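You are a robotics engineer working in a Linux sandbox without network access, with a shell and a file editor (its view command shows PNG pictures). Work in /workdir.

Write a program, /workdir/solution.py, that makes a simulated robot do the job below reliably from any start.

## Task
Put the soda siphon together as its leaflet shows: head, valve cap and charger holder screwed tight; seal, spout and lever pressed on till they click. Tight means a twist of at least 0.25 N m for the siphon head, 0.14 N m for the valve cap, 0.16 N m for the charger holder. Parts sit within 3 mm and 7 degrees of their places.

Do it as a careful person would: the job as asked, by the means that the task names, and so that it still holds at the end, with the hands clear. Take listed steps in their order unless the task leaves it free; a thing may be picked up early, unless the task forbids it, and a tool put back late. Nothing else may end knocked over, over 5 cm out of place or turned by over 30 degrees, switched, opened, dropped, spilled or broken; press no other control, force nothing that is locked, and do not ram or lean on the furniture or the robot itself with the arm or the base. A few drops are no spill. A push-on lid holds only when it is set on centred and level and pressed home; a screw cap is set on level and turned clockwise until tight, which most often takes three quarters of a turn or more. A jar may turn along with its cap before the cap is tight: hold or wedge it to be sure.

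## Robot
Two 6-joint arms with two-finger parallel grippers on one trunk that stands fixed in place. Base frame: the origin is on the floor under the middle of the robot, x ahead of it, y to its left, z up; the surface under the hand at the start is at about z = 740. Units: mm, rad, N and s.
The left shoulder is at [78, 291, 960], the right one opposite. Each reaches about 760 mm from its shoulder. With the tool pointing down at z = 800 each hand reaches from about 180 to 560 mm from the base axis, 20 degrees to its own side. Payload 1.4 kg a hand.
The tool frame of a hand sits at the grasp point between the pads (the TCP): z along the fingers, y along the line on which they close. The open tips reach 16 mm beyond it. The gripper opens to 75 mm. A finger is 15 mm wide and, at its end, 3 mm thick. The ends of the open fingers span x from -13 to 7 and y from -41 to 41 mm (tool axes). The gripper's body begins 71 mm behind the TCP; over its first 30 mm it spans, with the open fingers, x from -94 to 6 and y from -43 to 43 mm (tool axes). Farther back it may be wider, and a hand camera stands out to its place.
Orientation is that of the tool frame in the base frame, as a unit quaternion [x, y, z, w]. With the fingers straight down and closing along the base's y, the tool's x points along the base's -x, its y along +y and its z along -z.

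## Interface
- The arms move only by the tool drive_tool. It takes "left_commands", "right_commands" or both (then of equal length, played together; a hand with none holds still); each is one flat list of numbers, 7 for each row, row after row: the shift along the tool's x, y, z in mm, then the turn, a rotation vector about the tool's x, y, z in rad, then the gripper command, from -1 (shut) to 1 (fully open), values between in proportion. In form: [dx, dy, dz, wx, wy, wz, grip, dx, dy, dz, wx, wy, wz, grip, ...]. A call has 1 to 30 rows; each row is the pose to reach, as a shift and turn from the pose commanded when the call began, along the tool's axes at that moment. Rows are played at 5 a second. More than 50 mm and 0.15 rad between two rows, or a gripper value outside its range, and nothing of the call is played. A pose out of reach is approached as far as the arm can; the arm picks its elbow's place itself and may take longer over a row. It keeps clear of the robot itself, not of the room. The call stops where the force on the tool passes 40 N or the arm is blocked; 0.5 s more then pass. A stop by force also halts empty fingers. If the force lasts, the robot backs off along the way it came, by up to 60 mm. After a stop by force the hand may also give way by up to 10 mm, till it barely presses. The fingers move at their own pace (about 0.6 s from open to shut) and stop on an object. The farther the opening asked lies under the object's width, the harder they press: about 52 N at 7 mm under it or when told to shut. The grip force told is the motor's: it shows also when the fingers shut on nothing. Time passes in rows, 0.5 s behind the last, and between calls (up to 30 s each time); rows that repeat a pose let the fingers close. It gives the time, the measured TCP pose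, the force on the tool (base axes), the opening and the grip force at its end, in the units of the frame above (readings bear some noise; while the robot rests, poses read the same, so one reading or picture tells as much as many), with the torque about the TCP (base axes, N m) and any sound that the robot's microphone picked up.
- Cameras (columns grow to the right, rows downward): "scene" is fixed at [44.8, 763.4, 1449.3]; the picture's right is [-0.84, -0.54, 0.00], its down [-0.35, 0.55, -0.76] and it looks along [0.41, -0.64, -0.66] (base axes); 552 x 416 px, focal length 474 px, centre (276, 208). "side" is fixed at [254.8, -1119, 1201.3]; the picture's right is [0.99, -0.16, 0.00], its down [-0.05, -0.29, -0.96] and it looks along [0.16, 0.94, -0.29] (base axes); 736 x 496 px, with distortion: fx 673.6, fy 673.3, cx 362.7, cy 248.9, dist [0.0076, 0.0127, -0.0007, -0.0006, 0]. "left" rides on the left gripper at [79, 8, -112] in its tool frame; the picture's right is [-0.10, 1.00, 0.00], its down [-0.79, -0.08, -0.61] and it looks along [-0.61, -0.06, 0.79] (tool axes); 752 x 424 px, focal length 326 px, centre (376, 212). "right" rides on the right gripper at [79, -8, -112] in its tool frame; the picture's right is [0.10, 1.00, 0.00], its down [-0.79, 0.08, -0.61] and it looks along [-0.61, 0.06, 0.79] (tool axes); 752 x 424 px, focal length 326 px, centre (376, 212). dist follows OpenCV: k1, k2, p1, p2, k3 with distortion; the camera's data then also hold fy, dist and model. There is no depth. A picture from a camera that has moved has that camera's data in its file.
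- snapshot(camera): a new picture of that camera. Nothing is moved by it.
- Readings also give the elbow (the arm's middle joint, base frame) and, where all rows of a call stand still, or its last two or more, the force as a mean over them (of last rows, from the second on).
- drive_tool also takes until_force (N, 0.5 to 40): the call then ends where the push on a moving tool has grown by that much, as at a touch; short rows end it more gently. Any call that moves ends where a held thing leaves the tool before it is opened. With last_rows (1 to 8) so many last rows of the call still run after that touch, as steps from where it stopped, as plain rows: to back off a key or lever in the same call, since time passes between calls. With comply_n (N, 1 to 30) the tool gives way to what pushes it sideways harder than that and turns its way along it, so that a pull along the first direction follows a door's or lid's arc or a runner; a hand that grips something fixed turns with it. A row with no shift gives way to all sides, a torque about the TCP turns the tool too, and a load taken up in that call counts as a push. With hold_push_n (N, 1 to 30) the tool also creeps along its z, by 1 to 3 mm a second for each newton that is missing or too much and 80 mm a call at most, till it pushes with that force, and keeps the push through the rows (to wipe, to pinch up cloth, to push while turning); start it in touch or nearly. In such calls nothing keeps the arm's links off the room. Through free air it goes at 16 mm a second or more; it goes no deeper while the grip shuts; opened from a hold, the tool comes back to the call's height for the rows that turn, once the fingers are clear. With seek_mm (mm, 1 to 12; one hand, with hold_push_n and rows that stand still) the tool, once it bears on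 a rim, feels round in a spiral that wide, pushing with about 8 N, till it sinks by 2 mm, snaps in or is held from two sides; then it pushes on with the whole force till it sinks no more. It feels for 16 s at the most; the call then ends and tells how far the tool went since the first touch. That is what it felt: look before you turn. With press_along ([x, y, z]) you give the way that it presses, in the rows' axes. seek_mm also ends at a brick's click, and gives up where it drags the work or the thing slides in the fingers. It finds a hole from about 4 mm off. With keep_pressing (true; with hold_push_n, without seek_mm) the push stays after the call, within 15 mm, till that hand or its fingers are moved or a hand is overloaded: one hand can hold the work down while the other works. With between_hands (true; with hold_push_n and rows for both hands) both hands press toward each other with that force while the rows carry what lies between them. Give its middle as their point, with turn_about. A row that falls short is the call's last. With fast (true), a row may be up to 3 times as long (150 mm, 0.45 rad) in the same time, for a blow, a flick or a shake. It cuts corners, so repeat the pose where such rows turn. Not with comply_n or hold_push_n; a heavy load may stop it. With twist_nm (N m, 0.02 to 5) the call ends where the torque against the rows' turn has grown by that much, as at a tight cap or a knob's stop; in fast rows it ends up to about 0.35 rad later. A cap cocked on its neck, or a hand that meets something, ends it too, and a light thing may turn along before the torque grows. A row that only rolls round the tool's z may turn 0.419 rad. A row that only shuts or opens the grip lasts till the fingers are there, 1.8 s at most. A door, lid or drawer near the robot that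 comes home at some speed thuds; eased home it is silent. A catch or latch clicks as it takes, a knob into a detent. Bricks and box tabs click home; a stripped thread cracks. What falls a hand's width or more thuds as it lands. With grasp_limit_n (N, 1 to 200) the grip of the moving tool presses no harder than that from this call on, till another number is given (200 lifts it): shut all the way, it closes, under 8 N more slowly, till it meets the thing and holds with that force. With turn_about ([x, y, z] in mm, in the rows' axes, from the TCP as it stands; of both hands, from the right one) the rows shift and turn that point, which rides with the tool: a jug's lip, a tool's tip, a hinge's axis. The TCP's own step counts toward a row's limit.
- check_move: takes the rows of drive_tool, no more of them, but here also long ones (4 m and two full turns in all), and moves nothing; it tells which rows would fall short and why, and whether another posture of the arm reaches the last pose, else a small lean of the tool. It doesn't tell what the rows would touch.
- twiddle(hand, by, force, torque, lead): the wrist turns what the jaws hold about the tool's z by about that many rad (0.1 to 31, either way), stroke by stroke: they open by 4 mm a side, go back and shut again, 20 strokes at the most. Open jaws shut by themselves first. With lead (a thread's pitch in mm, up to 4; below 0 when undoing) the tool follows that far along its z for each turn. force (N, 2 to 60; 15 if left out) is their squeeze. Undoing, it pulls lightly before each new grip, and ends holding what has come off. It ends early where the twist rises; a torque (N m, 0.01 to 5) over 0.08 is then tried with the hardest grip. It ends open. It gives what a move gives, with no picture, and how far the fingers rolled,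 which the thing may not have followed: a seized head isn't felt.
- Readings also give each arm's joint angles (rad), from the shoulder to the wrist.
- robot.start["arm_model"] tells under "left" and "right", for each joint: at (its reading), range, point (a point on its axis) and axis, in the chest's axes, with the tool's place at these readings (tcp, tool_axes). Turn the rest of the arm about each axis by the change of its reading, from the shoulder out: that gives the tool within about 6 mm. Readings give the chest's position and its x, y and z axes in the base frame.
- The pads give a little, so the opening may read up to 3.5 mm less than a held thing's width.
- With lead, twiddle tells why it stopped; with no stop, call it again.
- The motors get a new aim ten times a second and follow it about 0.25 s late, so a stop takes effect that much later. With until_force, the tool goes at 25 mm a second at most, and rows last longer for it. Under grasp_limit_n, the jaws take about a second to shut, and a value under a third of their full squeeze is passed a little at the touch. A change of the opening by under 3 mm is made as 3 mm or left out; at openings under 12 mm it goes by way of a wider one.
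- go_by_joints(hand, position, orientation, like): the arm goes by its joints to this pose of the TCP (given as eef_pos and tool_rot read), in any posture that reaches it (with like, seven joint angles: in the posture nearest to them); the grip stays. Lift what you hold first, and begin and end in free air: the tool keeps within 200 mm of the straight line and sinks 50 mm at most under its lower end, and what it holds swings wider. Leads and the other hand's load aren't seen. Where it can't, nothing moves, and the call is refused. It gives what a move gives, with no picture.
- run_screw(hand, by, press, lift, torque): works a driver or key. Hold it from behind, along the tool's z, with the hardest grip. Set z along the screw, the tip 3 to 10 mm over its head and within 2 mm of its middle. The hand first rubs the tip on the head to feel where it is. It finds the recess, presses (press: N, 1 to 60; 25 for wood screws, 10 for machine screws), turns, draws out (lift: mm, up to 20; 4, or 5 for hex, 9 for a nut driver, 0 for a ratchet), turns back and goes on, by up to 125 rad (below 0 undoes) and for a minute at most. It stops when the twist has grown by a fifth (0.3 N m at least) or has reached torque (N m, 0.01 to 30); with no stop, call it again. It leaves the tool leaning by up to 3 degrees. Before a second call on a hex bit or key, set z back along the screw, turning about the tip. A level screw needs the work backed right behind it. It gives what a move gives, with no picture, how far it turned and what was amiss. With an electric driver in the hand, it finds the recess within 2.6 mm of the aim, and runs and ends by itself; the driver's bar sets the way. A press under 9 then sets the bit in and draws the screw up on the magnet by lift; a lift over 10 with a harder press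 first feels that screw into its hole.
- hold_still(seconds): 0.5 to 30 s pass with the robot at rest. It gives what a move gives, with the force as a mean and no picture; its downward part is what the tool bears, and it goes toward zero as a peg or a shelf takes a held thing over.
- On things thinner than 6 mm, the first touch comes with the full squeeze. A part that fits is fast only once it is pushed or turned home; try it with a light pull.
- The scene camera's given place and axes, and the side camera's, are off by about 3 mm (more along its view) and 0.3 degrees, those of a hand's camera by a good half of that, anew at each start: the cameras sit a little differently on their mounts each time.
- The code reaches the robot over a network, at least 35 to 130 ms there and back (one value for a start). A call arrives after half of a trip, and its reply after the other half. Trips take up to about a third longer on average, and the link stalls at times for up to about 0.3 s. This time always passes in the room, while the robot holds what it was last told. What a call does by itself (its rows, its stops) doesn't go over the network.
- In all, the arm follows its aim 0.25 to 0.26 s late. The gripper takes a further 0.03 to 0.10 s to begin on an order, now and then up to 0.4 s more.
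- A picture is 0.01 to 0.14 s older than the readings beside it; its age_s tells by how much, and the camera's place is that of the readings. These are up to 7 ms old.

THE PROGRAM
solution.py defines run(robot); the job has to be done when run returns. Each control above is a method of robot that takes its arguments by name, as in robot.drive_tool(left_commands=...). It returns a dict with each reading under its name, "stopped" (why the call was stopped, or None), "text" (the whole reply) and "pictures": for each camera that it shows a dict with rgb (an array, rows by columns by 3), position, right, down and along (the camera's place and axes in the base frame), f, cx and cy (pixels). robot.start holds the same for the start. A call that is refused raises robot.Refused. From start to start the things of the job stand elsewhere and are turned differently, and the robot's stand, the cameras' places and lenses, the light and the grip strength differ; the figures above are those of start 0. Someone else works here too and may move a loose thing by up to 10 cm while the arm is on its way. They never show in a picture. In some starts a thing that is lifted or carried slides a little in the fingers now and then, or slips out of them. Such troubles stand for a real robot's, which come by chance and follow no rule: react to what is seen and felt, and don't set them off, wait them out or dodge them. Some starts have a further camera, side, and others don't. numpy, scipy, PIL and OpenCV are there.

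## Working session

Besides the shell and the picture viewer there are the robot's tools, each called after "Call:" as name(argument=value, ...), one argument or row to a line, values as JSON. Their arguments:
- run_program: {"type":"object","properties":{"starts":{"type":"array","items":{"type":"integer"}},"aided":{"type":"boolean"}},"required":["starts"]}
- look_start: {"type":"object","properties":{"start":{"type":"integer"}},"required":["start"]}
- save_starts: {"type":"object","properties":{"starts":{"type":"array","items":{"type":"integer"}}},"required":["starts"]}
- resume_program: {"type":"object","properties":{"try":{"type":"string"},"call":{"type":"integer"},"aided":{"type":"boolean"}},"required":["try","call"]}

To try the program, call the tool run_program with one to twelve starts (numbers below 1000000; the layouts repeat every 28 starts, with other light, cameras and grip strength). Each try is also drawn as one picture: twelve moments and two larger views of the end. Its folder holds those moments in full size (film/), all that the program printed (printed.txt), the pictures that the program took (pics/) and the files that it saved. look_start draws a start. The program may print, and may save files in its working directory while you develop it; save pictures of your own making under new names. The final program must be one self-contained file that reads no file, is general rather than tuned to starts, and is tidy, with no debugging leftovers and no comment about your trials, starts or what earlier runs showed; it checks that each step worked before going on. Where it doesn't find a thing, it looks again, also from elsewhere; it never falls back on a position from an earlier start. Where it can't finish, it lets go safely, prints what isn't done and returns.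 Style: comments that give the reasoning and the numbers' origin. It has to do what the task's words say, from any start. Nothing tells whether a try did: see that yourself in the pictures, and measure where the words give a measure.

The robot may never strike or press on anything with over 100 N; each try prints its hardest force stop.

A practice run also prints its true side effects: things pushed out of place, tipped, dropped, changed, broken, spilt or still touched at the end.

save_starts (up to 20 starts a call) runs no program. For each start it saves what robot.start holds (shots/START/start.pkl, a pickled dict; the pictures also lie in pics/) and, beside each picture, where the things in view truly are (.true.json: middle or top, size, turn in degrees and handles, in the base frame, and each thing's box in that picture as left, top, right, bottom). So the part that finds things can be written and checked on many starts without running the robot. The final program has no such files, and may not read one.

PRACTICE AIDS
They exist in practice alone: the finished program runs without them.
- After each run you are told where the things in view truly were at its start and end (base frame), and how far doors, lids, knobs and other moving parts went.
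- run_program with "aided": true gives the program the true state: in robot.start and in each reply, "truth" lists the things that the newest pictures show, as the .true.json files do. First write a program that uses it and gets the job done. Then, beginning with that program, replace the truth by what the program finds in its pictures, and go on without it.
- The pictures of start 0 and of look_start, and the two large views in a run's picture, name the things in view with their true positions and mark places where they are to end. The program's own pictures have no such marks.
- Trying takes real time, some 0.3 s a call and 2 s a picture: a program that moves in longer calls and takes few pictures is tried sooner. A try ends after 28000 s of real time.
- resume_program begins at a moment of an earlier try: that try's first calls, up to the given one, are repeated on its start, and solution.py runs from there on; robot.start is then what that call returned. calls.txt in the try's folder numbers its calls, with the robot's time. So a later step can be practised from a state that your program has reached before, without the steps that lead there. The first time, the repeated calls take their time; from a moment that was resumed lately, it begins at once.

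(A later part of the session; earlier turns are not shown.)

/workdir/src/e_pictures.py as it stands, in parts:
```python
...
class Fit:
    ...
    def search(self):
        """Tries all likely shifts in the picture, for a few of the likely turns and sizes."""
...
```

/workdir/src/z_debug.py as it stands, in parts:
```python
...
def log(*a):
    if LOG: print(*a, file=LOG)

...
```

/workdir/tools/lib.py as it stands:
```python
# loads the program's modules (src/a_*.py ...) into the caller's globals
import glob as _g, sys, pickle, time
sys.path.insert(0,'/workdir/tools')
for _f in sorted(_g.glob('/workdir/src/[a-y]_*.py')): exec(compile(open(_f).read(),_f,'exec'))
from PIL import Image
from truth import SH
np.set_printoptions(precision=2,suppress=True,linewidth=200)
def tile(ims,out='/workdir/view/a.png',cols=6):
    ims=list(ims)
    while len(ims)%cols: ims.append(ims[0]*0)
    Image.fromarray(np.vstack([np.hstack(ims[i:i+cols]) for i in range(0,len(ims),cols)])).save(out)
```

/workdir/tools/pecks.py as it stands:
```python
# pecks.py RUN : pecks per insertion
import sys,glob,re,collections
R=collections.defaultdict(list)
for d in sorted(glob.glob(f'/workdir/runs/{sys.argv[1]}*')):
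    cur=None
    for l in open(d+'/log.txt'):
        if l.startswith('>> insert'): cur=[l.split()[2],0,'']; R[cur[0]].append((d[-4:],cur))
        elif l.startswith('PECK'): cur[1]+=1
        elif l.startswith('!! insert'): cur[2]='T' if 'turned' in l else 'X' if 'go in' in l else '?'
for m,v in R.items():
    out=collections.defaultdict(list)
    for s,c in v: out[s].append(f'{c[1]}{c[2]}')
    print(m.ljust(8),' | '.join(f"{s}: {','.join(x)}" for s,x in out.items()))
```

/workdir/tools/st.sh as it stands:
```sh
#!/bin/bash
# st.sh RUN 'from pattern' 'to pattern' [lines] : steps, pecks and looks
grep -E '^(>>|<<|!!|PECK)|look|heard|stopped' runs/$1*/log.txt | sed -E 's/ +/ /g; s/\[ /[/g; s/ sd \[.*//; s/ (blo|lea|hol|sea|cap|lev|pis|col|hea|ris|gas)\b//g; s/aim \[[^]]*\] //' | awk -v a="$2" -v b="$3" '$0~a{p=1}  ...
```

Call:
run_program(
  starts=[2895,2896,2897,2898,2899,2900,2901,2902,2903,2904],
  aided=true,
)

```text
start 2895: the program ran to its end; ended at 769 s after 403 calls; force stops 0; side effects: none; picture: runs/046_start2895/film.png
truly, at the start (base frame, mm): siphon bottle middle [630.0, -14.0, 832.0], turned -177.0 degrees; neck collar middle [503.0, 120.0, 744.0], turned -23.0 degrees; level sleeve middle [449.0, 227.0, 754.0], turned 113.0 degrees; riser tube middle [492.0, 62.0, 750.0], turned 86.0 degrees; neck gasket middle [501.0, 246.0, 743.0], turned 21.0 degrees; valve piston middle [744.0, 58.0, 758.0], turned -97.0 degrees; valve spring middle [405.0, -388.0, 746.0], turned -15.0 degrees; gas charger middle [607.0, 210.0, 772.0], turned 85.0 degrees; siphon head middle [679.0, -168.0, 771.0], turned -152.0 degrees; valve cap middle [552.0, -411.0, 747.0], turned 5.0 degrees; inlet seal middle [627.0, -423.0, 745.0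], turned -47.0 degrees; charger holder middle [577.0, -279.0, 756.0], turned 129.0 degrees; siphon spout middle [534.0, -146.0, 747.0], turned -123.0 degrees; siphon lever middle [445.0, -203.0, 749.0], turned 63.0 degrees
truly, at the end (base frame, mm): siphon bottle middle [432.0, 341.0, 832.0], turned -177.0 degrees; neck collar middle [433.0, 340.0, 902.0], turned -73.0 degrees; level sleeve middle [432.0, 341.0, 898.0], turned -129.0 degrees; riser tube middle [489.0, 63.0, 750.0], turned 87.0 degrees; neck gasket middle [501.0, 246.0, 743.0], turned 21.0 degrees; valve piston middle [744.0, 58.0, 758.0], turned -97.0 degrees; valve spring middle [405.0, -388.0, 746.0], turned -15.0 degrees; gas charger middle [607.0, 210.0, 772.0], turned 85.0 degrees; siphon head middle [679.0, -168.0, 771.0], turned -152.0 degrees; valve cap middle [552.0, -411.0, 747.0], turned 5.0 degrees; inlet seal middle [627.0, -423.0, 745.0], turned -47.0 degrees; charger holder middle [577.0, -279.0, 756.0], turned 129.0 degrees; siphon spout middle [534.0, -146.0, 747.0], turned -123.0 degrees; siphon lever middle [445.0, -203.0, 749.0], turned 63.0 degrees; walnut fudge bar middle [576.0, 560.0, 748.0], turned 4.0 degrees; brown mailer right inner wall middle [534.0, 689.0, 741.0], turned to 0.0 degrees (shut 90.0, open 0.0)
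truly, parts that move: brown mailer right inner wall turns from 90 (shut) to 0 (open) degrees: 0 at the start, 0 to 0 on the way, 0 at the end
Setback: the riser isn't where it was.
Setback: the riser isn't where it was.
Setback: the riser isn't where it was.
Setback: the riser isn't where it was.
Setback: the riser isn't where it was.
Setback: the riser isn't where it was.
Setback: the riser isn't where it was.
Setback: the riser isn't where it was.
Setback: the riser isn't where it was.
Setback: the riser isn't where it was.
Not done: riser, gasket, head, piston, spring, cap, spout, seal, charger, holder, lever
time 768.8 calls 403

start 2896: the program ran to its end; ended at 772 s after 427 calls; force stops 0; side effects: none; picture: runs/046_start2896/film.png
truly, at the start (base frame, mm): siphon bottle middle [609.0, 30.0, 832.0], turned 73.0 degrees; neck collar middle [386.0, 481.0, 744.0], turned -84.0 degrees; level sleeve middle [550.0, 260.0, 769.0], turned 123.0 degrees; riser tube middle [434.0, 83.0, 750.0], turned 68.0 degrees; neck gasket middle [449.0, 403.0, 743.0], turned -169.0 degrees; valve piston middle [656.0, -165.0, 758.0], turned -45.0 degrees; valve spring middle [457.0, 166.0, 746.0], turned 152.0 degrees; gas charger middle [511.0, 468.0, 772.0], turned 84.0 degrees; siphon head middle [325.0, 153.0, 771.0], turned 114.0 degrees; valve cap middle [453.0, 276.0, 747.0], turned -143.0 degrees; inlet seal middle [391.0, -210.0, 745.0], turned 87.0 degrees; charger holder middle [585.0, -155.0, 756.0], turned -3.0 degrees; siphon spout middle [460.0, -31.0, 747.0], turned -82.0 degrees; siphon lever middle [380.0, -104.0, 749.0], turned 108.0 degrees
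truly, at the end (base frame, mm): siphon bottle middle [338.0, 18.0, 832.0], turned 73.0 degrees; neck collar middle [338.0, 18.0, 902.0], turned 145.0 degrees; level sleeve middle [338.0, 18.0, 898.0], turned 123.0 degrees; riser tube middle [435.0, 81.0, 750.0], turned 66.0 degrees; neck gasket middle [449.0, 403.0, 743.0], turned -169.0 degrees; valve piston middle [656.0, -165.0, 758.0], turned -45.0 degrees; valve spring middle [457.0, 166.0, 746.0], turned 152.0 degrees; gas charger middle [511.0, 468.0, 772.0], turned 84.0 degrees; siphon head middle [325.0, 153.0, 771.0], turned 114.0 degrees; valve cap middle [453.0, 276.0, 747.0], turned -143.0 degrees; inlet seal middle [391.0, -210.0, 745.0], turned 87.0 degrees; charger holder middle [585.0, -155.0, 756.0], turned -3.0 degrees; siphon spout middle [460.0, -31.0, 747.0], turned -82.0 degrees; siphon lever middle [380.0, -104.0, 749.0], turned 108.0 degrees; draining block middle [576.0, 390.0, 759.0], turned -90.0 degrees
Setback: the riser isn't where it was.
Setback: the riser isn't where it was.
Setback: the riser isn't where it was.
Setback: the riser isn't where it was.
Setback: the riser isn't where it was.
Setback: the riser isn't where it was.
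Setback: the riser isn't where it was.
Setback: the riser isn't where it was.
Setback: the riser isn't where it was.
Setback: the riser isn't where it was.
Not done: riser, gasket, head, piston, spring, cap, spout, seal, charger, holder, lever
time 772.3 calls 427

start 2897: the program ran to its end; ended at 988 s after 463 calls; force stops 0; side effects: sf riser broken; picture: runs/046_start2897/film.png
truly, at the start (base frame, mm): siphon bottle middle [512.0, -115.0, 832.0], turned -107.0 degrees; neck collar middle [464.0, 234.0, 744.0], turned 60.0 degrees; level sleeve middle [307.0, 373.0, 769.0], turned -75.0 degrees; riser tube middle [581.0, 161.0, 750.0], turned 3.0 degrees; neck gasket middle [382.0, 479.0, 743.0], turned -8.0 degrees; valve piston middle [363.0, -3.0, 758.0], turned 90.0 degrees; valve spring middle [386.0, -136.0, 746.0], turned -150.0 degrees; gas charger middle [380.0, 350.0, 772.0], turned -60.0 degrees; siphon head middle [265.0, 173.0, 771.0], turned -176.0 degrees; valve cap middle [355.0, -59.0, 747.0], turned 54.0 degrees; inlet seal middle [372.0, -220.0, 745.0], turned -72.0 degrees; charger holder middle [469.0, 143.0, 756.0], turned 107.0 degrees; siphon spout middle [226.0, 62.0, 747.0], turned -106.0 degrees; siphon lever middle [246.0, -66.0, 749.0], turned 100.0 degrees; draining block middle [476.0, 390.0, 759.0], turned -90.0 degrees
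truly, at the end (base frame, mm): siphon bottle middle [273.0, -200.0, 832.0], turned -107.0 degrees; neck collar middle [273.0, -200.0, 902.0], turned 26.0 degrees; level sleeve middle [273.0, -200.0, 898.0], turned 167.0 degrees; riser tube middle [583.0, 164.0, 750.0], turned 0.0 degrees; neck gasket middle [382.0, 479.0, 743.0], turned -8.0 degrees; valve piston middle [363.0, -3.0, 758.0], turned 90.0 degrees; valve spring middle [386.0, -136.0, 746.0], turned -150.0 degrees; gas charger middle [380.0, 350.0, 772.0], turned -60.0 degrees; siphon head middle [265.0, 173.0, 771.0], turned -176.0 degrees; valve cap middle [355.0, -59.0, 747.0], turned 54.0 degrees; inlet seal middle [372.0, -220.0, 745.0], turned -72.0 degrees; charger holder middle [469.0, 143.0, 756.0], turned 107.0 degrees; siphon spout middle [226.0, 62.0, 747.0], turned -106.0 degrees; siphon lever middle [246.0, -66.0, 749.0], turned 100.0 degrees; draining block middle [476.0, 390.0, 759.0], turned -90.0 degrees; walnut fudge bar middle [376.0, 760.0, 748.0], turned 4.0 degrees
Setback: the collar isn't where it was.
Setback: the riser isn't where it was.
Setback: the riser isn't where it was.
Setback: the riser isn't where it was.
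Setback: the riser isn't where it was.
Setback: the riser isn't where it was.
Setback: the riser isn't where it was.
Setback: the riser isn't where it was.
Setback: the riser isn't where it was.
Setback: the riser isn't where it was.
Setback: the riser isn't where it was.
Not done: riser, gasket, head, piston, spring, cap, spout, seal, charger, holder, lever
time 987.9 calls 463

start 2898: the program ran to its end; ended at 747 s after 373 calls; force stops 0; side effects: sf riser broken; picture: runs/046_start2898/film.png
truly, at the start (base frame, mm): siphon bottle middle [524.0, 27.0, 832.0], turned 177.0 degrees; neck collar middle [266.0, 54.0, 744.0], turned 100.0 degrees; level sleeve middle [327.0, 254.0, 769.0], turned -139.0 degrees; riser tube middle [418.0, 202.0, 750.0], turned 179.0 degrees; neck gasket middle [348.0, 182.0, 743.0], turned -85.0 degrees; valve piston middle [603.0, 27.0, 758.0], turned 156.0 degrees; valve spring middle [437.0, 14.0, 746.0], turned 3.0 degrees; gas charger middle [362.0, 151.0, 751.0], turned 7.0 degrees; siphon head middle [520.0, -111.0, 771.0], turned -84.0 degrees; valve cap middle [607.0, -93.0, 747.0], turned -106.0 degrees; inlet seal middle [327.0, -2.0, 745.0], turned 0.0 degrees; charger holder middle [477.0, -335.0, 756.0], turned 94.0 degrees; siphon spout middle [309.0, -124.0, 747.0], turned -95.0 degrees; siphon lever middle [315.0, -241.0, 749.0], turned 82.0 degrees; draining block middle [526.0, 240.0, 759.0], turned -90.0 degrees; walnut fudge bar middle [426.0, 610.0, 748.0], turned 4.0 degrees
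truly, at the end (base frame, mm): siphon bottle middle [370.0, 56.0, 832.0], turned 176.0 degrees; neck collar middle [370.0, 55.0, 902.0], turned 60.0 degrees; level sleeve middle [371.0, 55.0, 898.0], turned -141.0 degrees; riser tube middle [421.0, 199.0, 750.0], turned -179.0 degrees; neck gasket middle [348.0, 182.0, 743.0], turned -85.0 degrees; valve piston middle [603.0, 27.0, 758.0], turned 156.0 degrees; valve spring middle [437.0, 14.0, 746.0], turned 3.0 degrees; gas charger middle [362.0, 151.0, 751.0], turned 7.0 degrees; siphon head middle [520.0, -111.0, 771.0], turned -84.0 degrees; valve cap middle [607.0, -93.0, 747.0], turned -106.0 degrees; inlet seal middle [327.0, -2.0, 745.0], turned 0.0 degrees; charger holder middle [477.0, -335.0, 756.0], turned 94.0 degrees; siphon spout middle [309.0, -124.0, 747.0], turned -95.0 degrees; siphon lever middle [315.0, -241.0, 749.0], turned 82.0 degrees; walnut fudge bar middle [426.0, 610.0, 748.0], turned 4.0 degrees; draining block middle [526.0, 240.0, 759.0], turned -90.0 degrees
Setback: the riser isn't where it was.
Setback: the riser isn't where it was.
Setback: the riser isn't where it was.
Setback: the riser isn't where it was.
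Setback: the riser isn't where it was.
Setback: the riser isn't where it was.
Setback: the riser isn't where it was.
Setback: the riser isn't where it was.
Setback: the riser isn't where it was.
Setback: the riser isn't where it was.
Not done: riser, gasket, head, piston, spring, cap, spout, seal, charger, holder, lever
time 747.3 calls 373

start 2899: the program ran to its end; ended at 781 s after 361 calls; force stops 0; side effects: sf riser broken; picture: runs/046_start2899/film.png
truly, at the start (base frame, mm): siphon bottle middle [577.0, 164.0, 832.0], turned 42.0 degrees; neck collar middle [374.0, 511.0, 744.0], turned -135.0 degrees; level sleeve middle [674.0, 346.0, 769.0], turned 62.0 degrees; riser tube middle [391.0, 85.0, 750.0], turned -110.0 degrees; neck gasket middle [288.0, 177.0, 743.0], turned 6.0 degrees; valve piston middle [306.0, 306.0, 758.0], turned -24.0 degrees; valve spring middle [401.0, 267.0, 746.0], turned 61.0 degrees; gas charger middle [608.0, 340.0, 772.0], turned -55.0 degrees; siphon head middle [592.0, -219.0, 771.0], turned 82.0 degrees; valve cap middle [414.0, -259.0, 747.0], turned 129.0 degrees; inlet seal middle [453.0, -63.0, 745.0], turned 33.0 degrees; charger holder middle [551.0, -51.0, 756.0], turned -35.0 degrees; siphon spout middle [319.0, -12.0, 747.0], turned -65.0 degrees; siphon lever middle [287.0, -158.0, 749.0], turned 116.0 degrees; walnut fudge bar middle [426.0, 710.0, 748.0], turned 4.0 degrees; draining block middle [526.0, 340.0, 759.0], turned -90.0 degrees
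truly, at the end (base frame, mm): siphon bottle middle [400.0, 173.0, 832.0], turned 40.0 degrees; neck collar middle [400.0, 174.0, 902.0], turned -94.0 degrees; level sleeve middle [401.0, 173.0, 898.0], turned 61.0 degrees; riser tube middle [394.0, 86.0, 750.0], turned -113.0 degrees; neck gasket middle [288.0, 177.0, 743.0], turned 6.0 degrees; valve piston middle [306.0, 306.0, 758.0], turned -24.0 degrees; valve spring middle [401.0, 267.0, 746.0], turned 61.0 degrees; gas charger middle [608.0, 340.0, 772.0], turned -55.0 degrees; siphon head middle [592.0, -219.0, 771.0], turned 82.0 degrees; valve cap middle [414.0, -259.0, 747.0], turned 129.0 degrees; inlet seal middle [453.0, -63.0, 745.0], turned 33.0 degrees; charger holder middle [551.0, -51.0, 756.0], turned -35.0 degrees; siphon spout middle [319.0, -12.0, 747.0], turned -65.0 degrees; siphon lever middle [287.0, -158.0, 749.0], turned 116.0 degrees; draining block middle [526.0, 340.0, 759.0], turned -90.0 degrees; walnut fudge bar middle [426.0, 710.0, 748.0], turned 4.0 degrees
Setback: the riser isn't where it was.
Setback: the riser isn't where it was.
Setback: the riser isn't where it was.
Setback: the riser isn't where it was.
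Setback: the riser isn't where it was.
Setback: the riser isn't where it was.
Setback: the riser isn't where it was.
Setback: the riser isn't where it was.
Setback: the riser isn't where it was.
Setback: the riser isn't where it was.
Not done: riser, gasket, head, piston, spring, cap, spout, seal, charger, holder, lever
time 780.5 calls 361

start 2900: the program ran to its end; ended at 755 s after 381 calls; force stops 0; side effects: none; picture: runs/046_start2900/film.png
truly, at the start (base frame, mm): siphon bottle middle [601.0, 138.0, 832.0], turned -106.0 degrees; neck collar middle [447.0, 420.0, 744.0], turned 75.0 degrees; level sleeve middle [309.0, 470.0, 769.0], turned -70.0 degrees; riser tube middle [380.0, 287.0, 750.0], turned -95.0 degrees; neck gasket middle [360.0, 475.0, 743.0], turned 135.0 degrees; valve piston middle [263.0, -144.0, 758.0], turned -153.0 degrees; valve spring middle [504.0, 144.0, 746.0], turned 119.0 degrees; gas charger middle [268.0, 141.0, 772.0], turned 167.0 degrees; siphon head middle [412.0, 186.0, 771.0], turned 28.0 degrees; valve cap middle [559.0, -34.0, 747.0], turned -138.0 degrees; inlet seal middle [503.0, -218.0, 745.0], turned -108.0 degrees; charger holder middle [395.0, -146.0, 756.0], turned -168.0 degrees; siphon spout middle [330.0, 38.0, 747.0], turned -103.0 degrees; siphon lever middle [425.0, -35.0, 749.0], turned 52.0 degrees; draining block middle [526.0, 340.0, 759.0], turned -90.0 degrees
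truly, at the end (base frame, mm): siphon bottle middle [294.0, -58.0, 832.0], turned -105.0 degrees; neck collar middle [295.0, -58.0, 902.0], turned 165.0 degrees; level sleeve middle [294.0, -57.0, 898.0], turned -128.0 degrees; riser tube middle [385.0, 288.0, 750.0], turned -97.0 degrees; neck gasket middle [360.0, 475.0, 743.0], turned 135.0 degrees; valve piston middle [263.0, -144.0, 758.0], turned -153.0 degrees; valve spring middle [504.0, 144.0, 746.0], turned 119.0 degrees; gas charger middle [268.0, 141.0, 772.0], turned 167.0 degrees; siphon head middle [412.0, 186.0, 771.0], turned 28.0 degrees; valve cap middle [559.0, -34.0, 747.0], turned -138.0 degrees; inlet seal middle [503.0, -218.0, 745.0], turned -108.0 degrees; charger holder middle [395.0, -146.0, 756.0], turned -168.0 degrees; siphon spout middle [330.0, 38.0, 747.0], turned -103.0 degrees; siphon lever middle [425.0, -35.0, 749.0], turned 52.0 degrees; draining block middle [526.0, 340.0, 759.0], turned -90.0 degrees
Setback: the riser isn't where it was.
Setback: the riser isn't where it was.
Setback: the riser isn't where it was.
Setback: the riser isn't where it was.
Setback: the riser isn't where it was.
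Setback: the riser isn't where it was.
Setback: the riser isn't where it was.
Setback: the riser isn't where it was.
Setback: the riser isn't where it was.
Setback: the riser isn't where it was.
Not done: riser, gasket, head, piston, spring, cap, spout, seal, charger, holder, lever
time 754.5 calls 381

start 2901: the program ran to its end; ended at 840 s after 411 calls; force stops 0; side effects: sf riser broken; picture: runs/046_start2901/film.png
truly, at the start (base frame, mm): siphon bottle middle [498.0, 81.0, 832.0], turned 15.0 degrees; neck collar middle [344.0, 177.0, 744.0], turned 17.0 degrees; level sleeve middle [631.0, 413.0, 769.0], turned 24.0 degrees; riser tube middle [587.0, 40.0, 750.0], turned -52.0 degrees; neck gasket middle [419.0, -79.0, 743.0], turned -120.0 degrees; valve piston middle [275.0, -289.0, 758.0], turned -9.0 degrees; valve spring middle [466.0, 159.0, 746.0], turned -75.0 degrees; gas charger middle [373.0, 258.0, 772.0], turned -22.0 degrees; siphon head middle [581.0, -105.0, 771.0], turned 152.0 degrees; valve cap middle [447.0, -22.0, 747.0], turned -85.0 degrees; inlet seal middle [473.0, -154.0, 745.0], turned 40.0 degrees; charger holder middle [458.0, -241.0, 756.0], turned 131.0 degrees; siphon spout middle [361.0, -71.0, 747.0], turned -91.0 degrees; siphon lever middle [334.0, -269.0, 749.0], turned 105.0 degrees; draining block middle [526.0, 290.0, 759.0], turned -90.0 degrees
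truly, at the end (base frame, mm): siphon bottle middle [310.0, 36.0, 832.0], turned 16.0 degrees; neck collar middle [310.0, 36.0, 902.0], turned 17.0 degrees; level sleeve middle [310.0, 36.0, 898.0], turned 25.0 degrees; riser tube middle [590.0, 41.0, 750.0], turned -53.0 degrees; neck gasket middle [419.0, -79.0, 743.0], turned -120.0 degrees; valve piston middle [275.0, -289.0, 758.0], turned -9.0 degrees; valve spring middle [466.0, 159.0, 746.0], turned -75.0 degrees; gas charger middle [374.0, 258.0, 772.0], turned -22.0 degrees; siphon head middle [581.0, -105.0, 771.0], turned 152.0 degrees; valve cap middle [447.0, -22.0, 747.0], turned -84.0 degrees; inlet seal middle [473.0, -154.0, 745.0], turned 40.0 degrees; charger holder middle [458.0, -241.0, 756.0], turned 131.0 degrees; siphon spout middle [361.0, -71.0, 747.0], turned -91.0 degrees; siphon lever middle [334.0, -269.0, 749.0], turned 105.0 degrees; draining block middle [526.0, 290.0, 759.0], turned -90.0 degrees
Setback: the riser isn't where it was.
Setback: the riser isn't where it was.
Setback: the riser isn't where it was.
Setback: the riser isn't where it was.
Setback: the riser isn't where it was.
Setback: the riser isn't where it was.
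Setback: the riser isn't where it was.
Setback: the riser isn't where it was.
Setback: the riser isn't where it was.
Setback: the riser isn't where it was.
Not done: riser, gasket, head, piston, spring, cap, spout, seal, charger, holder, lever
time 840.0 calls 411

start 2902: the program ran to its end; ended at 2773 s after 1564 calls; force stops 0; side effects: none; picture: runs/046_start2902/film.png
truly, at the start (base frame, mm): siphon bottle middle [649.0, -155.0, 832.0], turned 31.0 degrees; neck collar middle [433.0, 49.0, 744.0], turned 103.0 degrees; level sleeve middle [618.0, -54.0, 769.0], turned 61.0 degrees; riser tube middle [725.0, 157.0, 750.0], turned -155.0 degrees; neck gasket middle [720.0, 229.0, 743.0], turned -41.0 degrees; valve piston middle [369.0, 75.0, 758.0], turned 69.0 degrees; valve spring middle [463.0, -366.0, 746.0], turned 0.0 degrees; gas charger middle [445.0, 120.0, 772.0], turned -41.0 degrees; siphon head middle [721.0, -359.0, 771.0], turned -3.0 degrees; valve cap middle [554.0, -465.0, 747.0], turned 119.0 degrees; inlet seal middle [503.0, -400.0, 745.0], turned -56.0 degrees; charger holder middle [496.0, -139.0, 756.0], turned 94.0 degrees; siphon spout middle [476.0, -270.0, 747.0], turned -77.0 degrees; siphon lever middle [396.0, -260.0, 749.0], turned 103.0 degrees; walnut fudge bar middle [526.0, 510.0, 748.0], turned 4.0 degrees
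truly, at the end (base frame, mm): siphon bottle middle [388.0, -73.0, 832.0], turned 14.0 degrees; neck collar middle [388.0, -73.0, 902.0], turned 111.0 degrees; level sleeve middle [389.0, -73.0, 898.0], turned 55.0 degrees; riser tube middle [389.0, -73.0, 846.0], turned 172.0 degrees; neck gasket middle [388.0, -74.0, 934.0], turned 103.0 degrees; valve piston middle [388.0, -73.0, 969.0], turned 31.0 degrees; valve spring middle [388.0, -73.0, 965.0], turned 135.0 degrees; gas charger middle [440.0, -79.0, 983.0], turned -51.0 degrees; siphon head middle [399.0, -65.0, 942.0], turned -6.0 degrees; valve cap middle [388.0, -73.0, 971.0], turned -160.0 degrees; inlet seal middle [440.0, -79.0, 956.0], turned -42.0 degrees; charger holder middle [440.0, -79.0, 988.0], turned 133.0 degrees; siphon spout middle [329.0, -67.0, 970.0], turned -4.0 degrees; siphon lever middle [388.0, -75.0, 973.0], turned -7.0 degrees; walnut fudge bar middle [526.0, 510.0, 748.0], turned 4.0 degrees; brown mailer right inner wall middle [484.0, 639.0, 741.0], turned to 0.0 degrees (shut 90.0, open 0.0)
truly, parts that move: brown mailer right inner wall turns from 90 (shut) to 0 (open) degrees: 0 at the start, 0 to 0 on the way, 0 at the end
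Setback: the gasket doesn't sit as it should.
Setback: there is no way to take the cap.
Setback: the left arm can't reach where it should.
Setback: the spout can't be fitted as it was held.
Setback: the spout doesn't come to lie as it should.
Setback: the seal isn't where it was.
The siphon is put together.
time 2772.9 calls 1564

start 2903: the program ran to its end; ended at 2436 s after 1346 calls; force stops 0; side effects: none; picture: runs/046_start2903/film.png
truly, at the start (base frame, mm): siphon bottle middle [369.0, 155.0, 832.0], turned -176.0 degrees; neck collar middle [421.0, -68.0, 744.0], turned 155.0 degrees; level sleeve middle [564.0, 34.0, 769.0], turned 1.0 degrees; riser tube middle [381.0, 300.0, 750.0], turned 38.0 degrees; neck gasket middle [327.0, 321.0, 743.0], turned -162.0 degrees; valve piston middle [539.0, -38.0, 758.0], turned 74.0 degrees; valve spring middle [329.0, -256.0, 746.0], turned 44.0 degrees; gas charger middle [503.0, -27.0, 772.0], turned 137.0 degrees; siphon head middle [555.0, -209.0, 771.0], turned -15.0 degrees; valve cap middle [574.0, -314.0, 747.0], turned 50.0 degrees; inlet seal middle [455.0, -251.0, 745.0], turned -170.0 degrees; charger holder middle [343.0, -167.0, 756.0], turned 137.0 degrees; siphon spout middle [313.0, -59.0, 747.0], turned -59.0 degrees; siphon lever middle [407.0, -328.0, 749.0], turned 89.0 degrees; draining block middle [526.0, 190.0, 759.0], turned -90.0 degrees
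truly, at the end (base frame, mm): siphon bottle middle [332.0, 73.0, 832.0], turned 176.0 degrees; neck collar middle [331.0, 72.0, 902.0], turned 159.0 degrees; level sleeve middle [331.0, 73.0, 898.0], turned 2.0 degrees; riser tube middle [331.0, 73.0, 846.0], turned -149.0 degrees; neck gasket middle [331.0, 74.0, 934.0], turned -25.0 degrees; valve piston middle [331.0, 73.0, 969.0], turned 30.0 degrees; valve spring middle [330.0, 73.0, 965.0], turned 87.0 degrees; gas charger middle [372.0, 105.0, 983.0], turned 151.0 degrees; siphon head middle [333.0, 86.0, 942.0], turned 38.0 degrees; valve cap middle [332.0, 73.0, 970.0], turned 97.0 degrees; inlet seal middle [373.0, 105.0, 956.0], turned 142.0 degrees; charger holder middle [373.0, 105.0, 987.0], turned 103.0 degrees; siphon spout middle [285.0, 36.0, 969.0], turned 38.0 degrees; siphon lever middle [333.0, 72.0, 973.0], turned 39.0 degrees; walnut fudge bar middle [426.0, 560.0, 748.0], turned 4.0 degrees; brown mailer right inner wall middle [384.0, 689.0, 741.0], turned to 0.0 degrees (shut 90.0, open 0.0)
truly, parts that move: brown mailer right inner wall turns from 90 (shut) to 0 (open) degrees: 0 at the start, 0 to 0 on the way, 0 at the end
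Setback: the spout doesn't come to point the right way.
Setback: the lever doesn't come to point the right way.
The siphon is put together.
time 2436.4 calls 1346

start 2904: the program ran to its end; ended at 893 s after 456 calls; force stops 0; side effects: sf riser broken; picture: runs/046_start2904/film.png
truly, at the start (base frame, mm): siphon bottle middle [515.0, -28.0, 832.0], turned -100.0 degrees; neck collar middle [382.0, -4.0, 744.0], turned 153.0 degrees; level sleeve middle [655.0, -39.0, 769.0], turned 163.0 degrees; riser tube middle [435.0, 302.0, 750.0], turned -13.0 degrees; neck gasket middle [370.0, 181.0, 743.0], turned -81.0 degrees; valve piston middle [335.0, -89.0, 758.0], turned 10.0 degrees; valve spring middle [572.0, -140.0, 746.0], turned 41.0 degrees; gas charger middle [362.0, 101.0, 772.0], turned -139.0 degrees; siphon head middle [460.0, -233.0, 771.0], turned 140.0 degrees; valve cap middle [320.0, -150.0, 747.0], turned 154.0 degrees; inlet seal middle [643.0, -328.0, 745.0], turned 22.0 degrees; charger holder middle [379.0, -389.0, 756.0], turned 65.0 degrees; siphon spout middle [386.0, -106.0, 747.0], turned -93.0 degrees; siphon lever middle [332.0, -232.0, 749.0], turned 93.0 degrees; draining block middle [576.0, 190.0, 759.0], turned -90.0 degrees
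truly, at the end (base frame, mm): siphon bottle middle [338.0, 289.0, 832.0], turned -101.0 degrees; neck collar middle [338.0, 289.0, 902.0], turned -176.0 degrees; level sleeve middle [338.0, 289.0, 898.0], turned -127.0 degrees; riser tube middle [437.0, 305.0, 750.0], turned -12.0 degrees; neck gasket middle [370.0, 181.0, 743.0], turned -81.0 degrees; valve piston middle [335.0, -89.0, 758.0], turned 10.0 degrees; valve spring middle [572.0, -140.0, 746.0], turned 41.0 degrees; gas charger middle [362.0, 101.0, 772.0], turned -139.0 degrees; siphon head middle [460.0, -233.0, 771.0], turned 140.0 degrees; valve cap middle [320.0, -150.0, 747.0], turned 154.0 degrees; inlet seal middle [643.0, -328.0, 745.0], turned 22.0 degrees; charger holder middle [379.0, -389.0, 756.0], turned 65.0 degrees; siphon spout middle [386.0, -106.0, 747.0], turned -93.0 degrees; siphon lever middle [332.0, -232.0, 749.0], turned 93.0 degrees; walnut fudge bar middle [476.0, 560.0, 748.0], turned 4.0 degrees; brown mailer right inner wall middle [434.0, 689.0, 741.0], turned to 0.0 degrees (shut 90.0, open 0.0)
truly, parts that move: brown mailer right inner wall turns from 90 (shut) to 0 (open) degrees: 0 at the start, 0 to 0 on the way, 0 at the end
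Setback: the collar isn't where it was.
Setback: the riser isn't where it was.
Setback: the riser isn't where it was.
Setback: the riser isn't where it was.
Setback: the riser isn't where it was.
Setback: the riser isn't where it was.
Setback: the riser isn't where it was.
Setback: the riser isn't where it was.
Setback: the riser isn't where it was.
Setback: the riser isn't where it was.
Setback: the riser isn't where it was.
Not done: riser, gasket, head, piston, spring, cap, spout, seal, charger, holder, lever
time 893.4 calls 456
```

```bash
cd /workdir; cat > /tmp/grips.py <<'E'
import glob,re,sys,collections
R=collections.defaultdict(list)
for d in sorted(glob.glob(f'/workdir/runs/{sys.argv[1]}*')):
    cur=None
    for l in open(d+'/log.txt'):
        if l.startswith(('>> pick','>> screw','>> press')): cur=l.split()[1][:2]+' '+l.split()[2]
        m=re.search(r"grasp_limit_n': (\d+).* w (\S+) (\S+)",l)
        if m: R[cur,m[1]].append((float(m[2]),float(m[3])))
for k,v in R.items(): print(k,len(v),' '.join(f'{w:.1f}/{f:.0f}' for w,f in sorted(v)[::max(len(v)//12,1)]))
E
python /tmp/grips.py 046; echo; python /tmp/grips.py 045 | grep -E 'riser|sleeve|collar'; python tools/pecks.py 046
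```

```text
('pi bottle', '200') 10 34.7/58 34.8/60 35.4/57 35.4/58 35.5/56 35.5/58 35.6/52 35.6/55 35.7/58 35.9/57
('pi collar', '200') 11 52.9/56 53.0/58 53.8/55 53.8/56 54.2/58 54.4/51 54.5/58 54.5/60 54.6/57 54.6/58 55.0/58
('pi sleeve', '200') 10 31.2/58 31.3/58 31.4/58 32.2/56 32.6/50 33.3/58 33.5/60 33.7/55 33.7/58 33.8/57
('pi riser', '200') 79 21.8/56 22.4/58 22.6/58 24.1/58 24.4/58 24.5/58 25.4/55 25.8/58 25.8/59 26.1/56 26.1/58 26.2/58 26.5/60 28.1/51
('pi gasket', '10') 3 29.8/9 30.5/10 32.6/11
('pi head', '200') 2 21.0/57 22.1/50
('sc head', '200') 16 21.0/57 21.4/51 21.4/57 21.5/51 21.6/57 21.8/51 21.8/57 22.0/51 22.1/51 22.1/51 22.1/51 22.1/51 22.1/57 22.1/57 22.1/57 22.2/57
('pi piston', '200') 2 3.4/56 3.6/51
('pi spring', '10') 2 11.0/20 11.7/7
('pi cap', '200') 2 29.1/56 30.2/51
('sc cap', '200') 18 28.8/57 28.9/47 28.9/50 28.9/50 28.9/51 28.9/51 28.9/51 29.0/57 29.0/57 29.1/56 29.2/51 29.6/51 29.8/51 30.6/56 30.6/57 30.7/57 30.7/57 30.7/57
('pi spout', '200') 7 14.9/51 14.9/51 14.9/51 14.9/57 15.0/51 15.0/51 15.0/51
('pr spout', '200') 3 14.9/50 14.9/57 14.9/57
('pi seal', '4') 2 15.8/5 16.2/6
('pi charger', '200') 2 16.6/51 16.6/56
('pi holder', '200') 2 28.6/51 29.0/57
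('sc holder', '200') 19 28.5/56 28.5/57 28.6/51 28.6/57 28.6/57 28.7/51 28.7/51 28.8/50 28.8/51 28.8/51 28.8/57 28.8/58 28.9/51 28.9/51 29.0/51 29.0/51 29.0/57 29.0/57 29.0/57
('pi lever', '200') 2 6.1/51 6.1/56
('pr lever', '200') 3 14.6/51 14.6/56 14.6/57

('pi collar', '30') 9 53.3/26 53.5/27 53.6/27 54.0/28 54.3/31 54.4/29 54.6/28 54.8/28 54.9/30
('pi sleeve', '30') 11 23.7/28 31.6/31 31.7/28 31.7/29 31.9/26 32.5/28 32.7/28 33.0/28 33.4/29 33.8/29 34.1/26
('pi riser', '30') 11 7.0/41 28.3/28 28.4/31 28.6/27 28.6/27 28.6/28 28.8/26 28.8/27 29.2/29 29.4/30 29.6/29
collar   2895: 3 | 2896: 1 | 2897: 2 | 2898: 1 | 2899: 1 | 2900: 2 | 2901: 1 | 2902: 1 | 2903: 1 | 2904: 6
sleeve   2895: 1 | 2896: 6 | 2897: 3 | 2898: 1 | 2899: 1 | 2900: 1 | 2901: 1 | 2902: 1 | 2903: 1 | 2904: 2
riser    2902: 4 | 2903: 2
gasket   2902: 1,4 | 2903: 1
head     2902: 2 | 2903: 2
piston   2902: 1 | 2903: 1
spring   2902: 1 | 2903: 1
cap      2902: 2 | 2903: 1
spout    2902: 0?,1 | 2903: 10
seal     2902: 1 | 2903: 3
charger  2902: 6 | 2903: 1
holder   2902: 2 | 2903: 2
lever    2902: 2 | 2903: 1
```

```bash
cd /workdir && export OPENBLAS_NUM_THREADS=1; tools/st.sh 046_start2902 'mount gasket' 'mount head' 42 150; echo ......; tools/st.sh 046_start2902 'mount cap' 'insert cap' 20 150;  echo ......; tools/st.sh 046_start2902 'mount spout' 'mount charger' 200 150 | grep -v ' look ' | head -70
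```

```text
>> mount gasket
>> orient gasket
>> pick gasket
 #311 look l seen GASKET 
 #314 look l seen GASKET 
 #318 look l seen GASKET | gasket rel [339.27 302.25 -170.89 0.65 0.22]
>> carry gasket
>> watch left 18.111694505112155
>> insert gasket
 #324 look l seen GASKET BOTTLE | gasket rel [0.29 1.72 17.04 -0.77 -0.33]
 #325 look r seen GASKET BOTTLE | gasket rel [4.85 2.11 16.22 -0.43 -0.06]
 #328 look l seen GASKET BOTTLE | gasket rel [-0.67 2.12 8.11 0.07 -0.59]
 #329 look r seen GASKET BOTTLE | gasket rel [-0.41 2.12 8.07 0.24 -0.42]
PECK gasket True from [-0.37 1.1 8.74 0.09 -0.33] to [0.5 -0.44 1.07 -0.18 0.14]
 #337 look l seen GASKET BOTTLE | gasket rel [1.86 0.49 1.85 -5.69 -1.15]
 #338 look r seen GASKET BOTTLE | gasket rel [1.21 0.39 1.98 -5.3 -0.91]
>> release gasket
>> sits gasket
 #341 look l seen GASKET BOTTLE 
 #342 look r seen GASKET BOTTLE 
 #343 look l seen GASKET BOTTLE 
 #344 look r seen GASKET BOTTLE 
 #353 look r seen GASKET BOTTLE 
 #357 look r seen GASKET BOTTLE 
<< sits False False
!! release the gasket doesn't sit as it should
!! mount the gasket doesn't sit as it should
>> back_off
>> recover
>> mount gasket
>> sits gasket
 #362 look r seen GASKET BOTTLE 
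 #366 look r seen GASKET BOTTLE 
<< sits False False
>> orient gasket
>> pick gasket
 #369 look r seen GASKET 
 #372 look r seen GASKET 
 #377 look r seen GASKET | gasket rel [0.21 0.65 11.27 -6.82 -2.41]
>> carry gasket
>> watch right 19.20499080754928
>> insert gasket
......
......
>> mount spout
>> orient spout
>> pick spout
>> set_down spout
>> pick spout
>> carry spout
>> watch left 25.884067567929833
>> insert spout
!! insert the left arm can't reach where it should
!! mount the left arm can't reach where it should
>> back_off
>> recover
>> mount spout
>> carry spout
>> set_down spout
!! carry the spout can't be fitted as it was held
!! mount the spout can't be fitted as it was held
>> back_off
>> recover
>> mount spout
>> orient spout
>> pick spout
>> set_down spout
>> pick spout
>> set_down spout
>> pick spout
>> set_down spout
!! mount the spout doesn't come to lie as it should
>> back_off
>> recover
>> seek bottle
>> inspect bottle
>> mount spout
>> orient spout
>> pick spout
>> carry spout
>> watch left 25.04868808472588
>> insert spout
PECK spout True from [-1.42 0.36 13.83 0.23 -0.03] to [-0.3 -0.15 3.14 0.51 -0.22]
>> release spout
>> sits spout
<< sits True False
<< release spout [1.3 -0.8 -0.3 -7.3 0.6] yaw 7.5 {'spout': ([322.0, -83.0, 969.0], [947.0, 991.0], 6, 10.0), 'head': ([391.0, -69.0, 942.0], [911.0, 
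>> press spout
>> watch right 25
>> straighten spout right
>> push right
 #1085 1931.8 drive r n3 [0.9 -0.26 2.03 0. 0. -0. -1. ] -> [342.3, -77.5, 968.9] F [-2.1, -0.5, 15.0] M [0.47, -0.13, 0.02] w 15.2 51.2 ['heard: snap
<< push None True
<< press spout [-0.2 -0.4 -1.1 1. -1.3] yaw 2.6 {'spout': ([323.0, -82.0, 970.0], [951.0, 988.0], 0, 5.0), 'head': ([391.0, -69.0, 942.0], [911.0, 973
>> mount seal
>> orient seal
>> pick seal
!! pick the seal isn't where it was
!! mount the seal isn't where it was
>> back_off
>> recover
>> seek seal
>> inspect seal
>> mount seal
>> orient seal
>> pick seal
>> carry seal
>> watch right 24.855423464629098
>> insert seal
PECK seal True from [0.76 0.44 13. 0.1 0.24] to [0.86 0.02 3.36 0.07 0.22]
>> release seal
>> sits seal
<< sits True False
<< release seal [0.6 -0. 2. -0.4 0.2] yaw 39.1 {'seal': ([434.0, -76.0, 957.0], [952.0, 962.0], 0, -33.0), 'head': ([391.0, -69.0, 942.0], [911.0, 973
```

```bash
cd /workdir && export OPENBLAS_NUM_THREADS=1; grep -E '^<< (release|screw|press)' runs/046_start290[23]/log.txt | sed -E 's/.*log.txt://; s/ +/ /g; s/\[ /[/g; s/, .head.: \(\[[^]]*\], \[[^]]*\],/ | head/' | cut -c1-150; ls runs/046_start2902/cp_* | xargs -n1 basename | sort -t_ -k2 -n | tr '\n' ' '; tools/st.sh 046_start2903 'press spout' 'mount seal' 60 130 | grep -v '^ #[0-9]* look l' | head -40; rm -f view/a.png; python tools/zm.py gasket 60 046_start2902:337,338,341,342,353,357,362,377 -d
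```

```text
<< release collar [0.5 0.8 -0. 0.1 0. ] yaw 20.0 {'collar': ([383.0, -78.0, 902.0], [898.0, 907.0], 0, 121.0) | head 0, -3.0)}
<< release sleeve [0.1 0.2 -0.1 0.2 0.1] yaw 12.7 {'sleeve': ([383.0, -78.0, 898.0], [869.0, 928.0], 0, 72.0) | head 0, -3.0)}
<< release riser [0.3 0.1 -0.2 0.1 0. ] yaw 27.6 {'riser': ([383.0, -79.0, 846.0], [756.0, 935.0], 0, 37.0) | head 0, -3.0)}
<< release gasket [0.3 0.2 2.2 0.8 -0.1] yaw 17.1 {'gasket': ([383.0, -78.0, 936.0], [933.0, 939.0], 1, -17.0) | head 0, -3.0)}
<< release head [0.2 -0.3 8.7 -0.3 0.6] yaw 1.8 {'head': ([391.0, -69.0, 951.0], [920.0, 982.0], 0, 6.0)}
<< screw head [0.4 -0.1 -0.4 -0.3 0.3] yaw 1.7 {'head': ([389.0, -67.0, 942.0], [911.0, 973.0], 0, 12.0)}
<< release piston [-0.4 0.6 0.9 0.2 -0.1] yaw -40.0 {'piston': ([382.0, -78.0, 969.0], [951.0, 987.0], 0, 46.0) | head 0, 12.0)}
<< release spring [0. 0. 0. -0.3 0.3] yaw 121.4 {'spring': ([381.0, -79.0, 965.0], [959.0, 972.0], 0, 135.0) | head 0, 12.0)}
<< release cap [0.1 -0.1 5. -0.1 0.1] yaw 80.6 {'cap': ([382.0, -79.0, 975.0], [968.0, 983.0], 0, -142.0) | head 0, 12.0)}
<< screw cap [-0.1 -0.2 0.3 -0. 0.2] yaw 113.4 {'cap': ([382.0, -79.0, 971.0], [963.0, 978.0], 0, -152.0) | head 0, 2.0)}
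<< release spout [1.3 -0.8 -0.3 -7.3 0.6] yaw 7.5 {'spout': ([322.0, -83.0, 969.0], [947.0, 991.0], 6, 10.0) | head 0, 2.0)}
<< press spout [-0.2 -0.4 -1.1 1. -1.3] yaw 2.6 {'spout': ([323.0, -82.0, 970.0], [951.0, 988.0], 0, 5.0) | head 0, 2.0)}
<< release seal [0.6 -0. 2. -0.4 0.2] yaw 39.1 {'seal': ([434.0, -76.0, 957.0], [952.0, 962.0], 0, -33.0) | head 0, 2.0)}
<< press seal [0.4 -0.1 0.8 -0.5 0.1] yaw 39.2 {'seal': ([434.0, -77.0, 956.0], [951.0, 961.0], 0, -33.0) | head 0, 2.0)}
<< release charger [0.3 0.1 0.7 -0.1 0. ] yaw 1.8 {'charger': ([435.0, -76.0, 983.0], [951.0, 1015.0], 0, -40.0) | head 0, 4.0)}
<< release holder [-0.6 -0.4 7. -0.1 -0.4] yaw 139.7 {'holder': ([435.0, -76.0, 994.0], [957.0, 1030.0], 0, 143.0) | head 0, 4.0)}
<< screw holder [-0.1 -0.2 0.4 -0.3 -0.5] yaw 127.7 {'holder': ([440.0, -79.0, 988.0], [951.0, 1024.0], 0, 133.0) | head 0, -7.0)}
<< release lever [0.8 2.1 1. -1.7 -2.3] yaw -10.6 {'lever': ([374.0, -72.0, 972.0], [947.0, 997.0], 4, -29.0) | head 0, -7.0)}
<< press lever [0.3 -0.3 -0.9 -0.3 1.1] yaw -0.7 {'lever': ([388.0, -75.0, 973.0], [951.0, 995.0], 0, -7.0) | head 0, -6.0)}
<< release collar [0.1 0.3 -0. 0.2 -0.2] yaw 15.1 {'collar': ([334.0, 70.0, 902.0], [898.0, 907.0], 0, 167.0) | head 0, -15.0)}
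<< release sleeve [-0.3 -0.2 -0.3 -0. 0.2] yaw 24.7 {'sleeve': ([334.0, 70.0, 898.0], [869.0, 928.0], 0, 18.0) | head 0, -15.0)}
<< release riser [-0.2 -0.1 0.3 -0.2 0.1] yaw 16.5 {'riser': ([334.0, 70.0, 846.0], [756.0, 935.0], 0, 28.0) | head 0, -15.0)}
<< release gasket [-0.2 -0.7 2.6 -0.3 -1. ] yaw -34.6 {'gasket': ([334.0, 69.0, 936.0], [933.0, 939.0], 0, 171.0) | head 0, -15.0)}
<< release head [-0.5 0.1 8.7 0.4 0.2] yaw 70.7 {'head': ([329.0, 81.0, 951.0], [920.0, 982.0], 0, 70.0)}
<< screw head [-0.3 0.2 -0.5 0.3 0.2] yaw 43.1 {'head': ([334.0, 82.0, 942.0], [911.0, 973.0], 0, 44.0)}
<< release piston [-0.1 -0.6 0.9 0.6 1.2] yaw -77.8 {'piston': ([334.0, 69.0, 969.0], [951.0, 987.0], 0, 39.0) | head 0, 44.0)}
<< release spring [-0. -0. 0. 0.3 0.1] yaw 9.6 {'spring': ([335.0, 69.0, 965.0], [959.0, 972.0], 0, 99.0) | head 0, 44.0)}
<< release cap [0.2 0.3 5.2 0.4 0. ] yaw 11.3 {'cap': ([334.0, 69.0, 975.0], [967.0, 982.0], 0, 103.0) | head 0, 44.0)}
<< screw cap [-0. 0.1 0.2 0.6 -0.3] yaw -5.7 {'cap': ([333.0, 70.0, 970.0], [963.0, 978.0], 0, 102.0) | head 0, 43.0)}
<< release spout [-0.5 0.2 4.1 -3.2 -2.6] yaw 12.4 {'spout': ([288.0, 29.0, 969.0], [947.0, 991.0], 7, 42.0) | head 0, 43.0)}
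<< press spout [0.1 0.9 -1.3 -0.1 -0. ] yaw -2.9 {'spout': ([290.0, 30.0, 969.0], [951.0, 988.0], 0, 43.0) | head 0, 43.0)}
<< release seal [0.1 0.3 1.9 -0.4 0.7] yaw -90.5 {'seal': ([371.0, 106.0, 957.0], [952.0, 962.0], 0, 148.0) | head 0, 43.0)}
<< press seal [0.2 0.2 0.9 -0. 0.4] yaw -90.6 {'seal': ([371.0, 106.0, 956.0], [951.0, 961.0], 0, 148.0) | head 0, 44.0)}
<< release charger [0.5 -0.1 0.6 -0.1 0.2] yaw -36.1 {'charger': ([371.0, 106.0, 983.0], [950.0, 1015.0], 0, 142.0) | head 0, 44.0)}
<< release holder [-0.3 0.1 5.8 1. -0. ] yaw 62.3 {'holder': ([371.0, 106.0, 993.0], [957.0, 1030.0], 0, 103.0) | head 0, 44.0)}
<< screw holder [-0. -0. 0.5 0.6 0.1] yaw 75.4 {'holder': ([373.0, 105.0, 987.0], [951.0, 1024.0], 0, 103.0) | head 0, 38.0)}
<< release lever [-0.1 0.8 2. 3.9 -3.5] yaw 1.4 {'lever': ([335.0, 71.0, 971.0], [945.0, 998.0], 6, 39.0) | head 0, 38.0)}
<< press lever [0.5 0.3 -0.5 -0.5 -0.3] yaw 1.0 {'lever': ([333.0, 72.0, 973.0], [951.0, 995.0], 0, 39.0) | head 0, 38.0)}
cp_34_move_bottle_.pkl cp_65_mount_collar.pkl cp_81_insert_collar.pkl cp_112_mount_sleeve.pkl cp_130_insert_sleeve.pkl cp_162_mount_riser.pkl cp_216_insert_riser.pkl cp_304_mount_gasket.pkl cp_323_insert_gasket.pkl cp_359_mount_gasket.pkl cp_382_insert_gasket.pkl cp_437_mount_head.pkl cp_458_insert_head.pkl cp_498_screw_head.pkl cp_606_mount_piston.pkl cp_622_insert_piston.pkl cp_647_mount_spring.pkl cp_666_insert_spring.pkl cp_691_mount_cap.pkl cp_699_mount_cap.pkl cp_720_insert_cap.pkl cp_752_screw_cap.pkl cp_871_mount_spout.pkl cp_917_insert_spout.pkl cp_926_mount_spout.pkl cp_939_mount_spout.pkl cp_1012_mount_spout.pkl cp_1031_insert_spout.pkl cp_1052_press_spout.pkl cp_1090_mount_seal.pkl cp_1104_mount_seal.pkl cp_1120_insert_seal.pkl cp_1140_press_seal.pkl cp_1169_mount_charger.pkl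 cp_1191_insert_charger.pkl cp_1260_mount_holder.pkl cp_1279_insert_holder.pkl cp_1324_screw_holder.pkl cp_1463_mount_lever.pkl cp_1487_insert_lever.pkl cp_1519_press_lever.pkl >> press spout
>> watch right 25
 #864 look r seen HEAD SPOUT 
 #867 look r seen HEAD SPOUT | MISSED
>> straighten spout right
 #870 look r seen HEAD SPOUT 
 #873 look r seen HEAD SPOUT 
 #876 look r seen HEAD | MISSED SPOUT
 #879 look r seen HEAD SPOUT 
 #882 look r seen HEAD SPOUT 
!! straighten the spout doesn't come to point the right way
!! press the spout doesn't come to point the right way
!! mount the spout doesn't come to point the right way
>> back_off
>> recover
>> mount spout
>> press spout
>> watch right 25
 #896 look r seen HEAD SPOUT 
 #899 look r seen HEAD SPOUT 
>> straighten spout right
 #905 look r seen HEAD | MISSED SPOUT
 #909 look r seen HEAD SPOUT 
 #912 look r seen HEAD SPOUT 
>> push right
 #915 1630.7 drive r n2 [0.29 0.21 2.68 0. 0. 0. -1. ] -> [307.2, 43.7, 971.6] F [1.7, 3.2, 12.1] M [0.28, 0.21, -0.1] w 15.0 57.0
<< push None True
 #919 look r seen HEAD SPOUT 
<< press spout [0.1 0.9 -1.3 -0.1 -0. ] yaw -2.9 {'spout': ([290.0, 30.0, 969.0], [951.0, 988.0], 0, 43.0), 'head': ([334.0, 83.0,
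```

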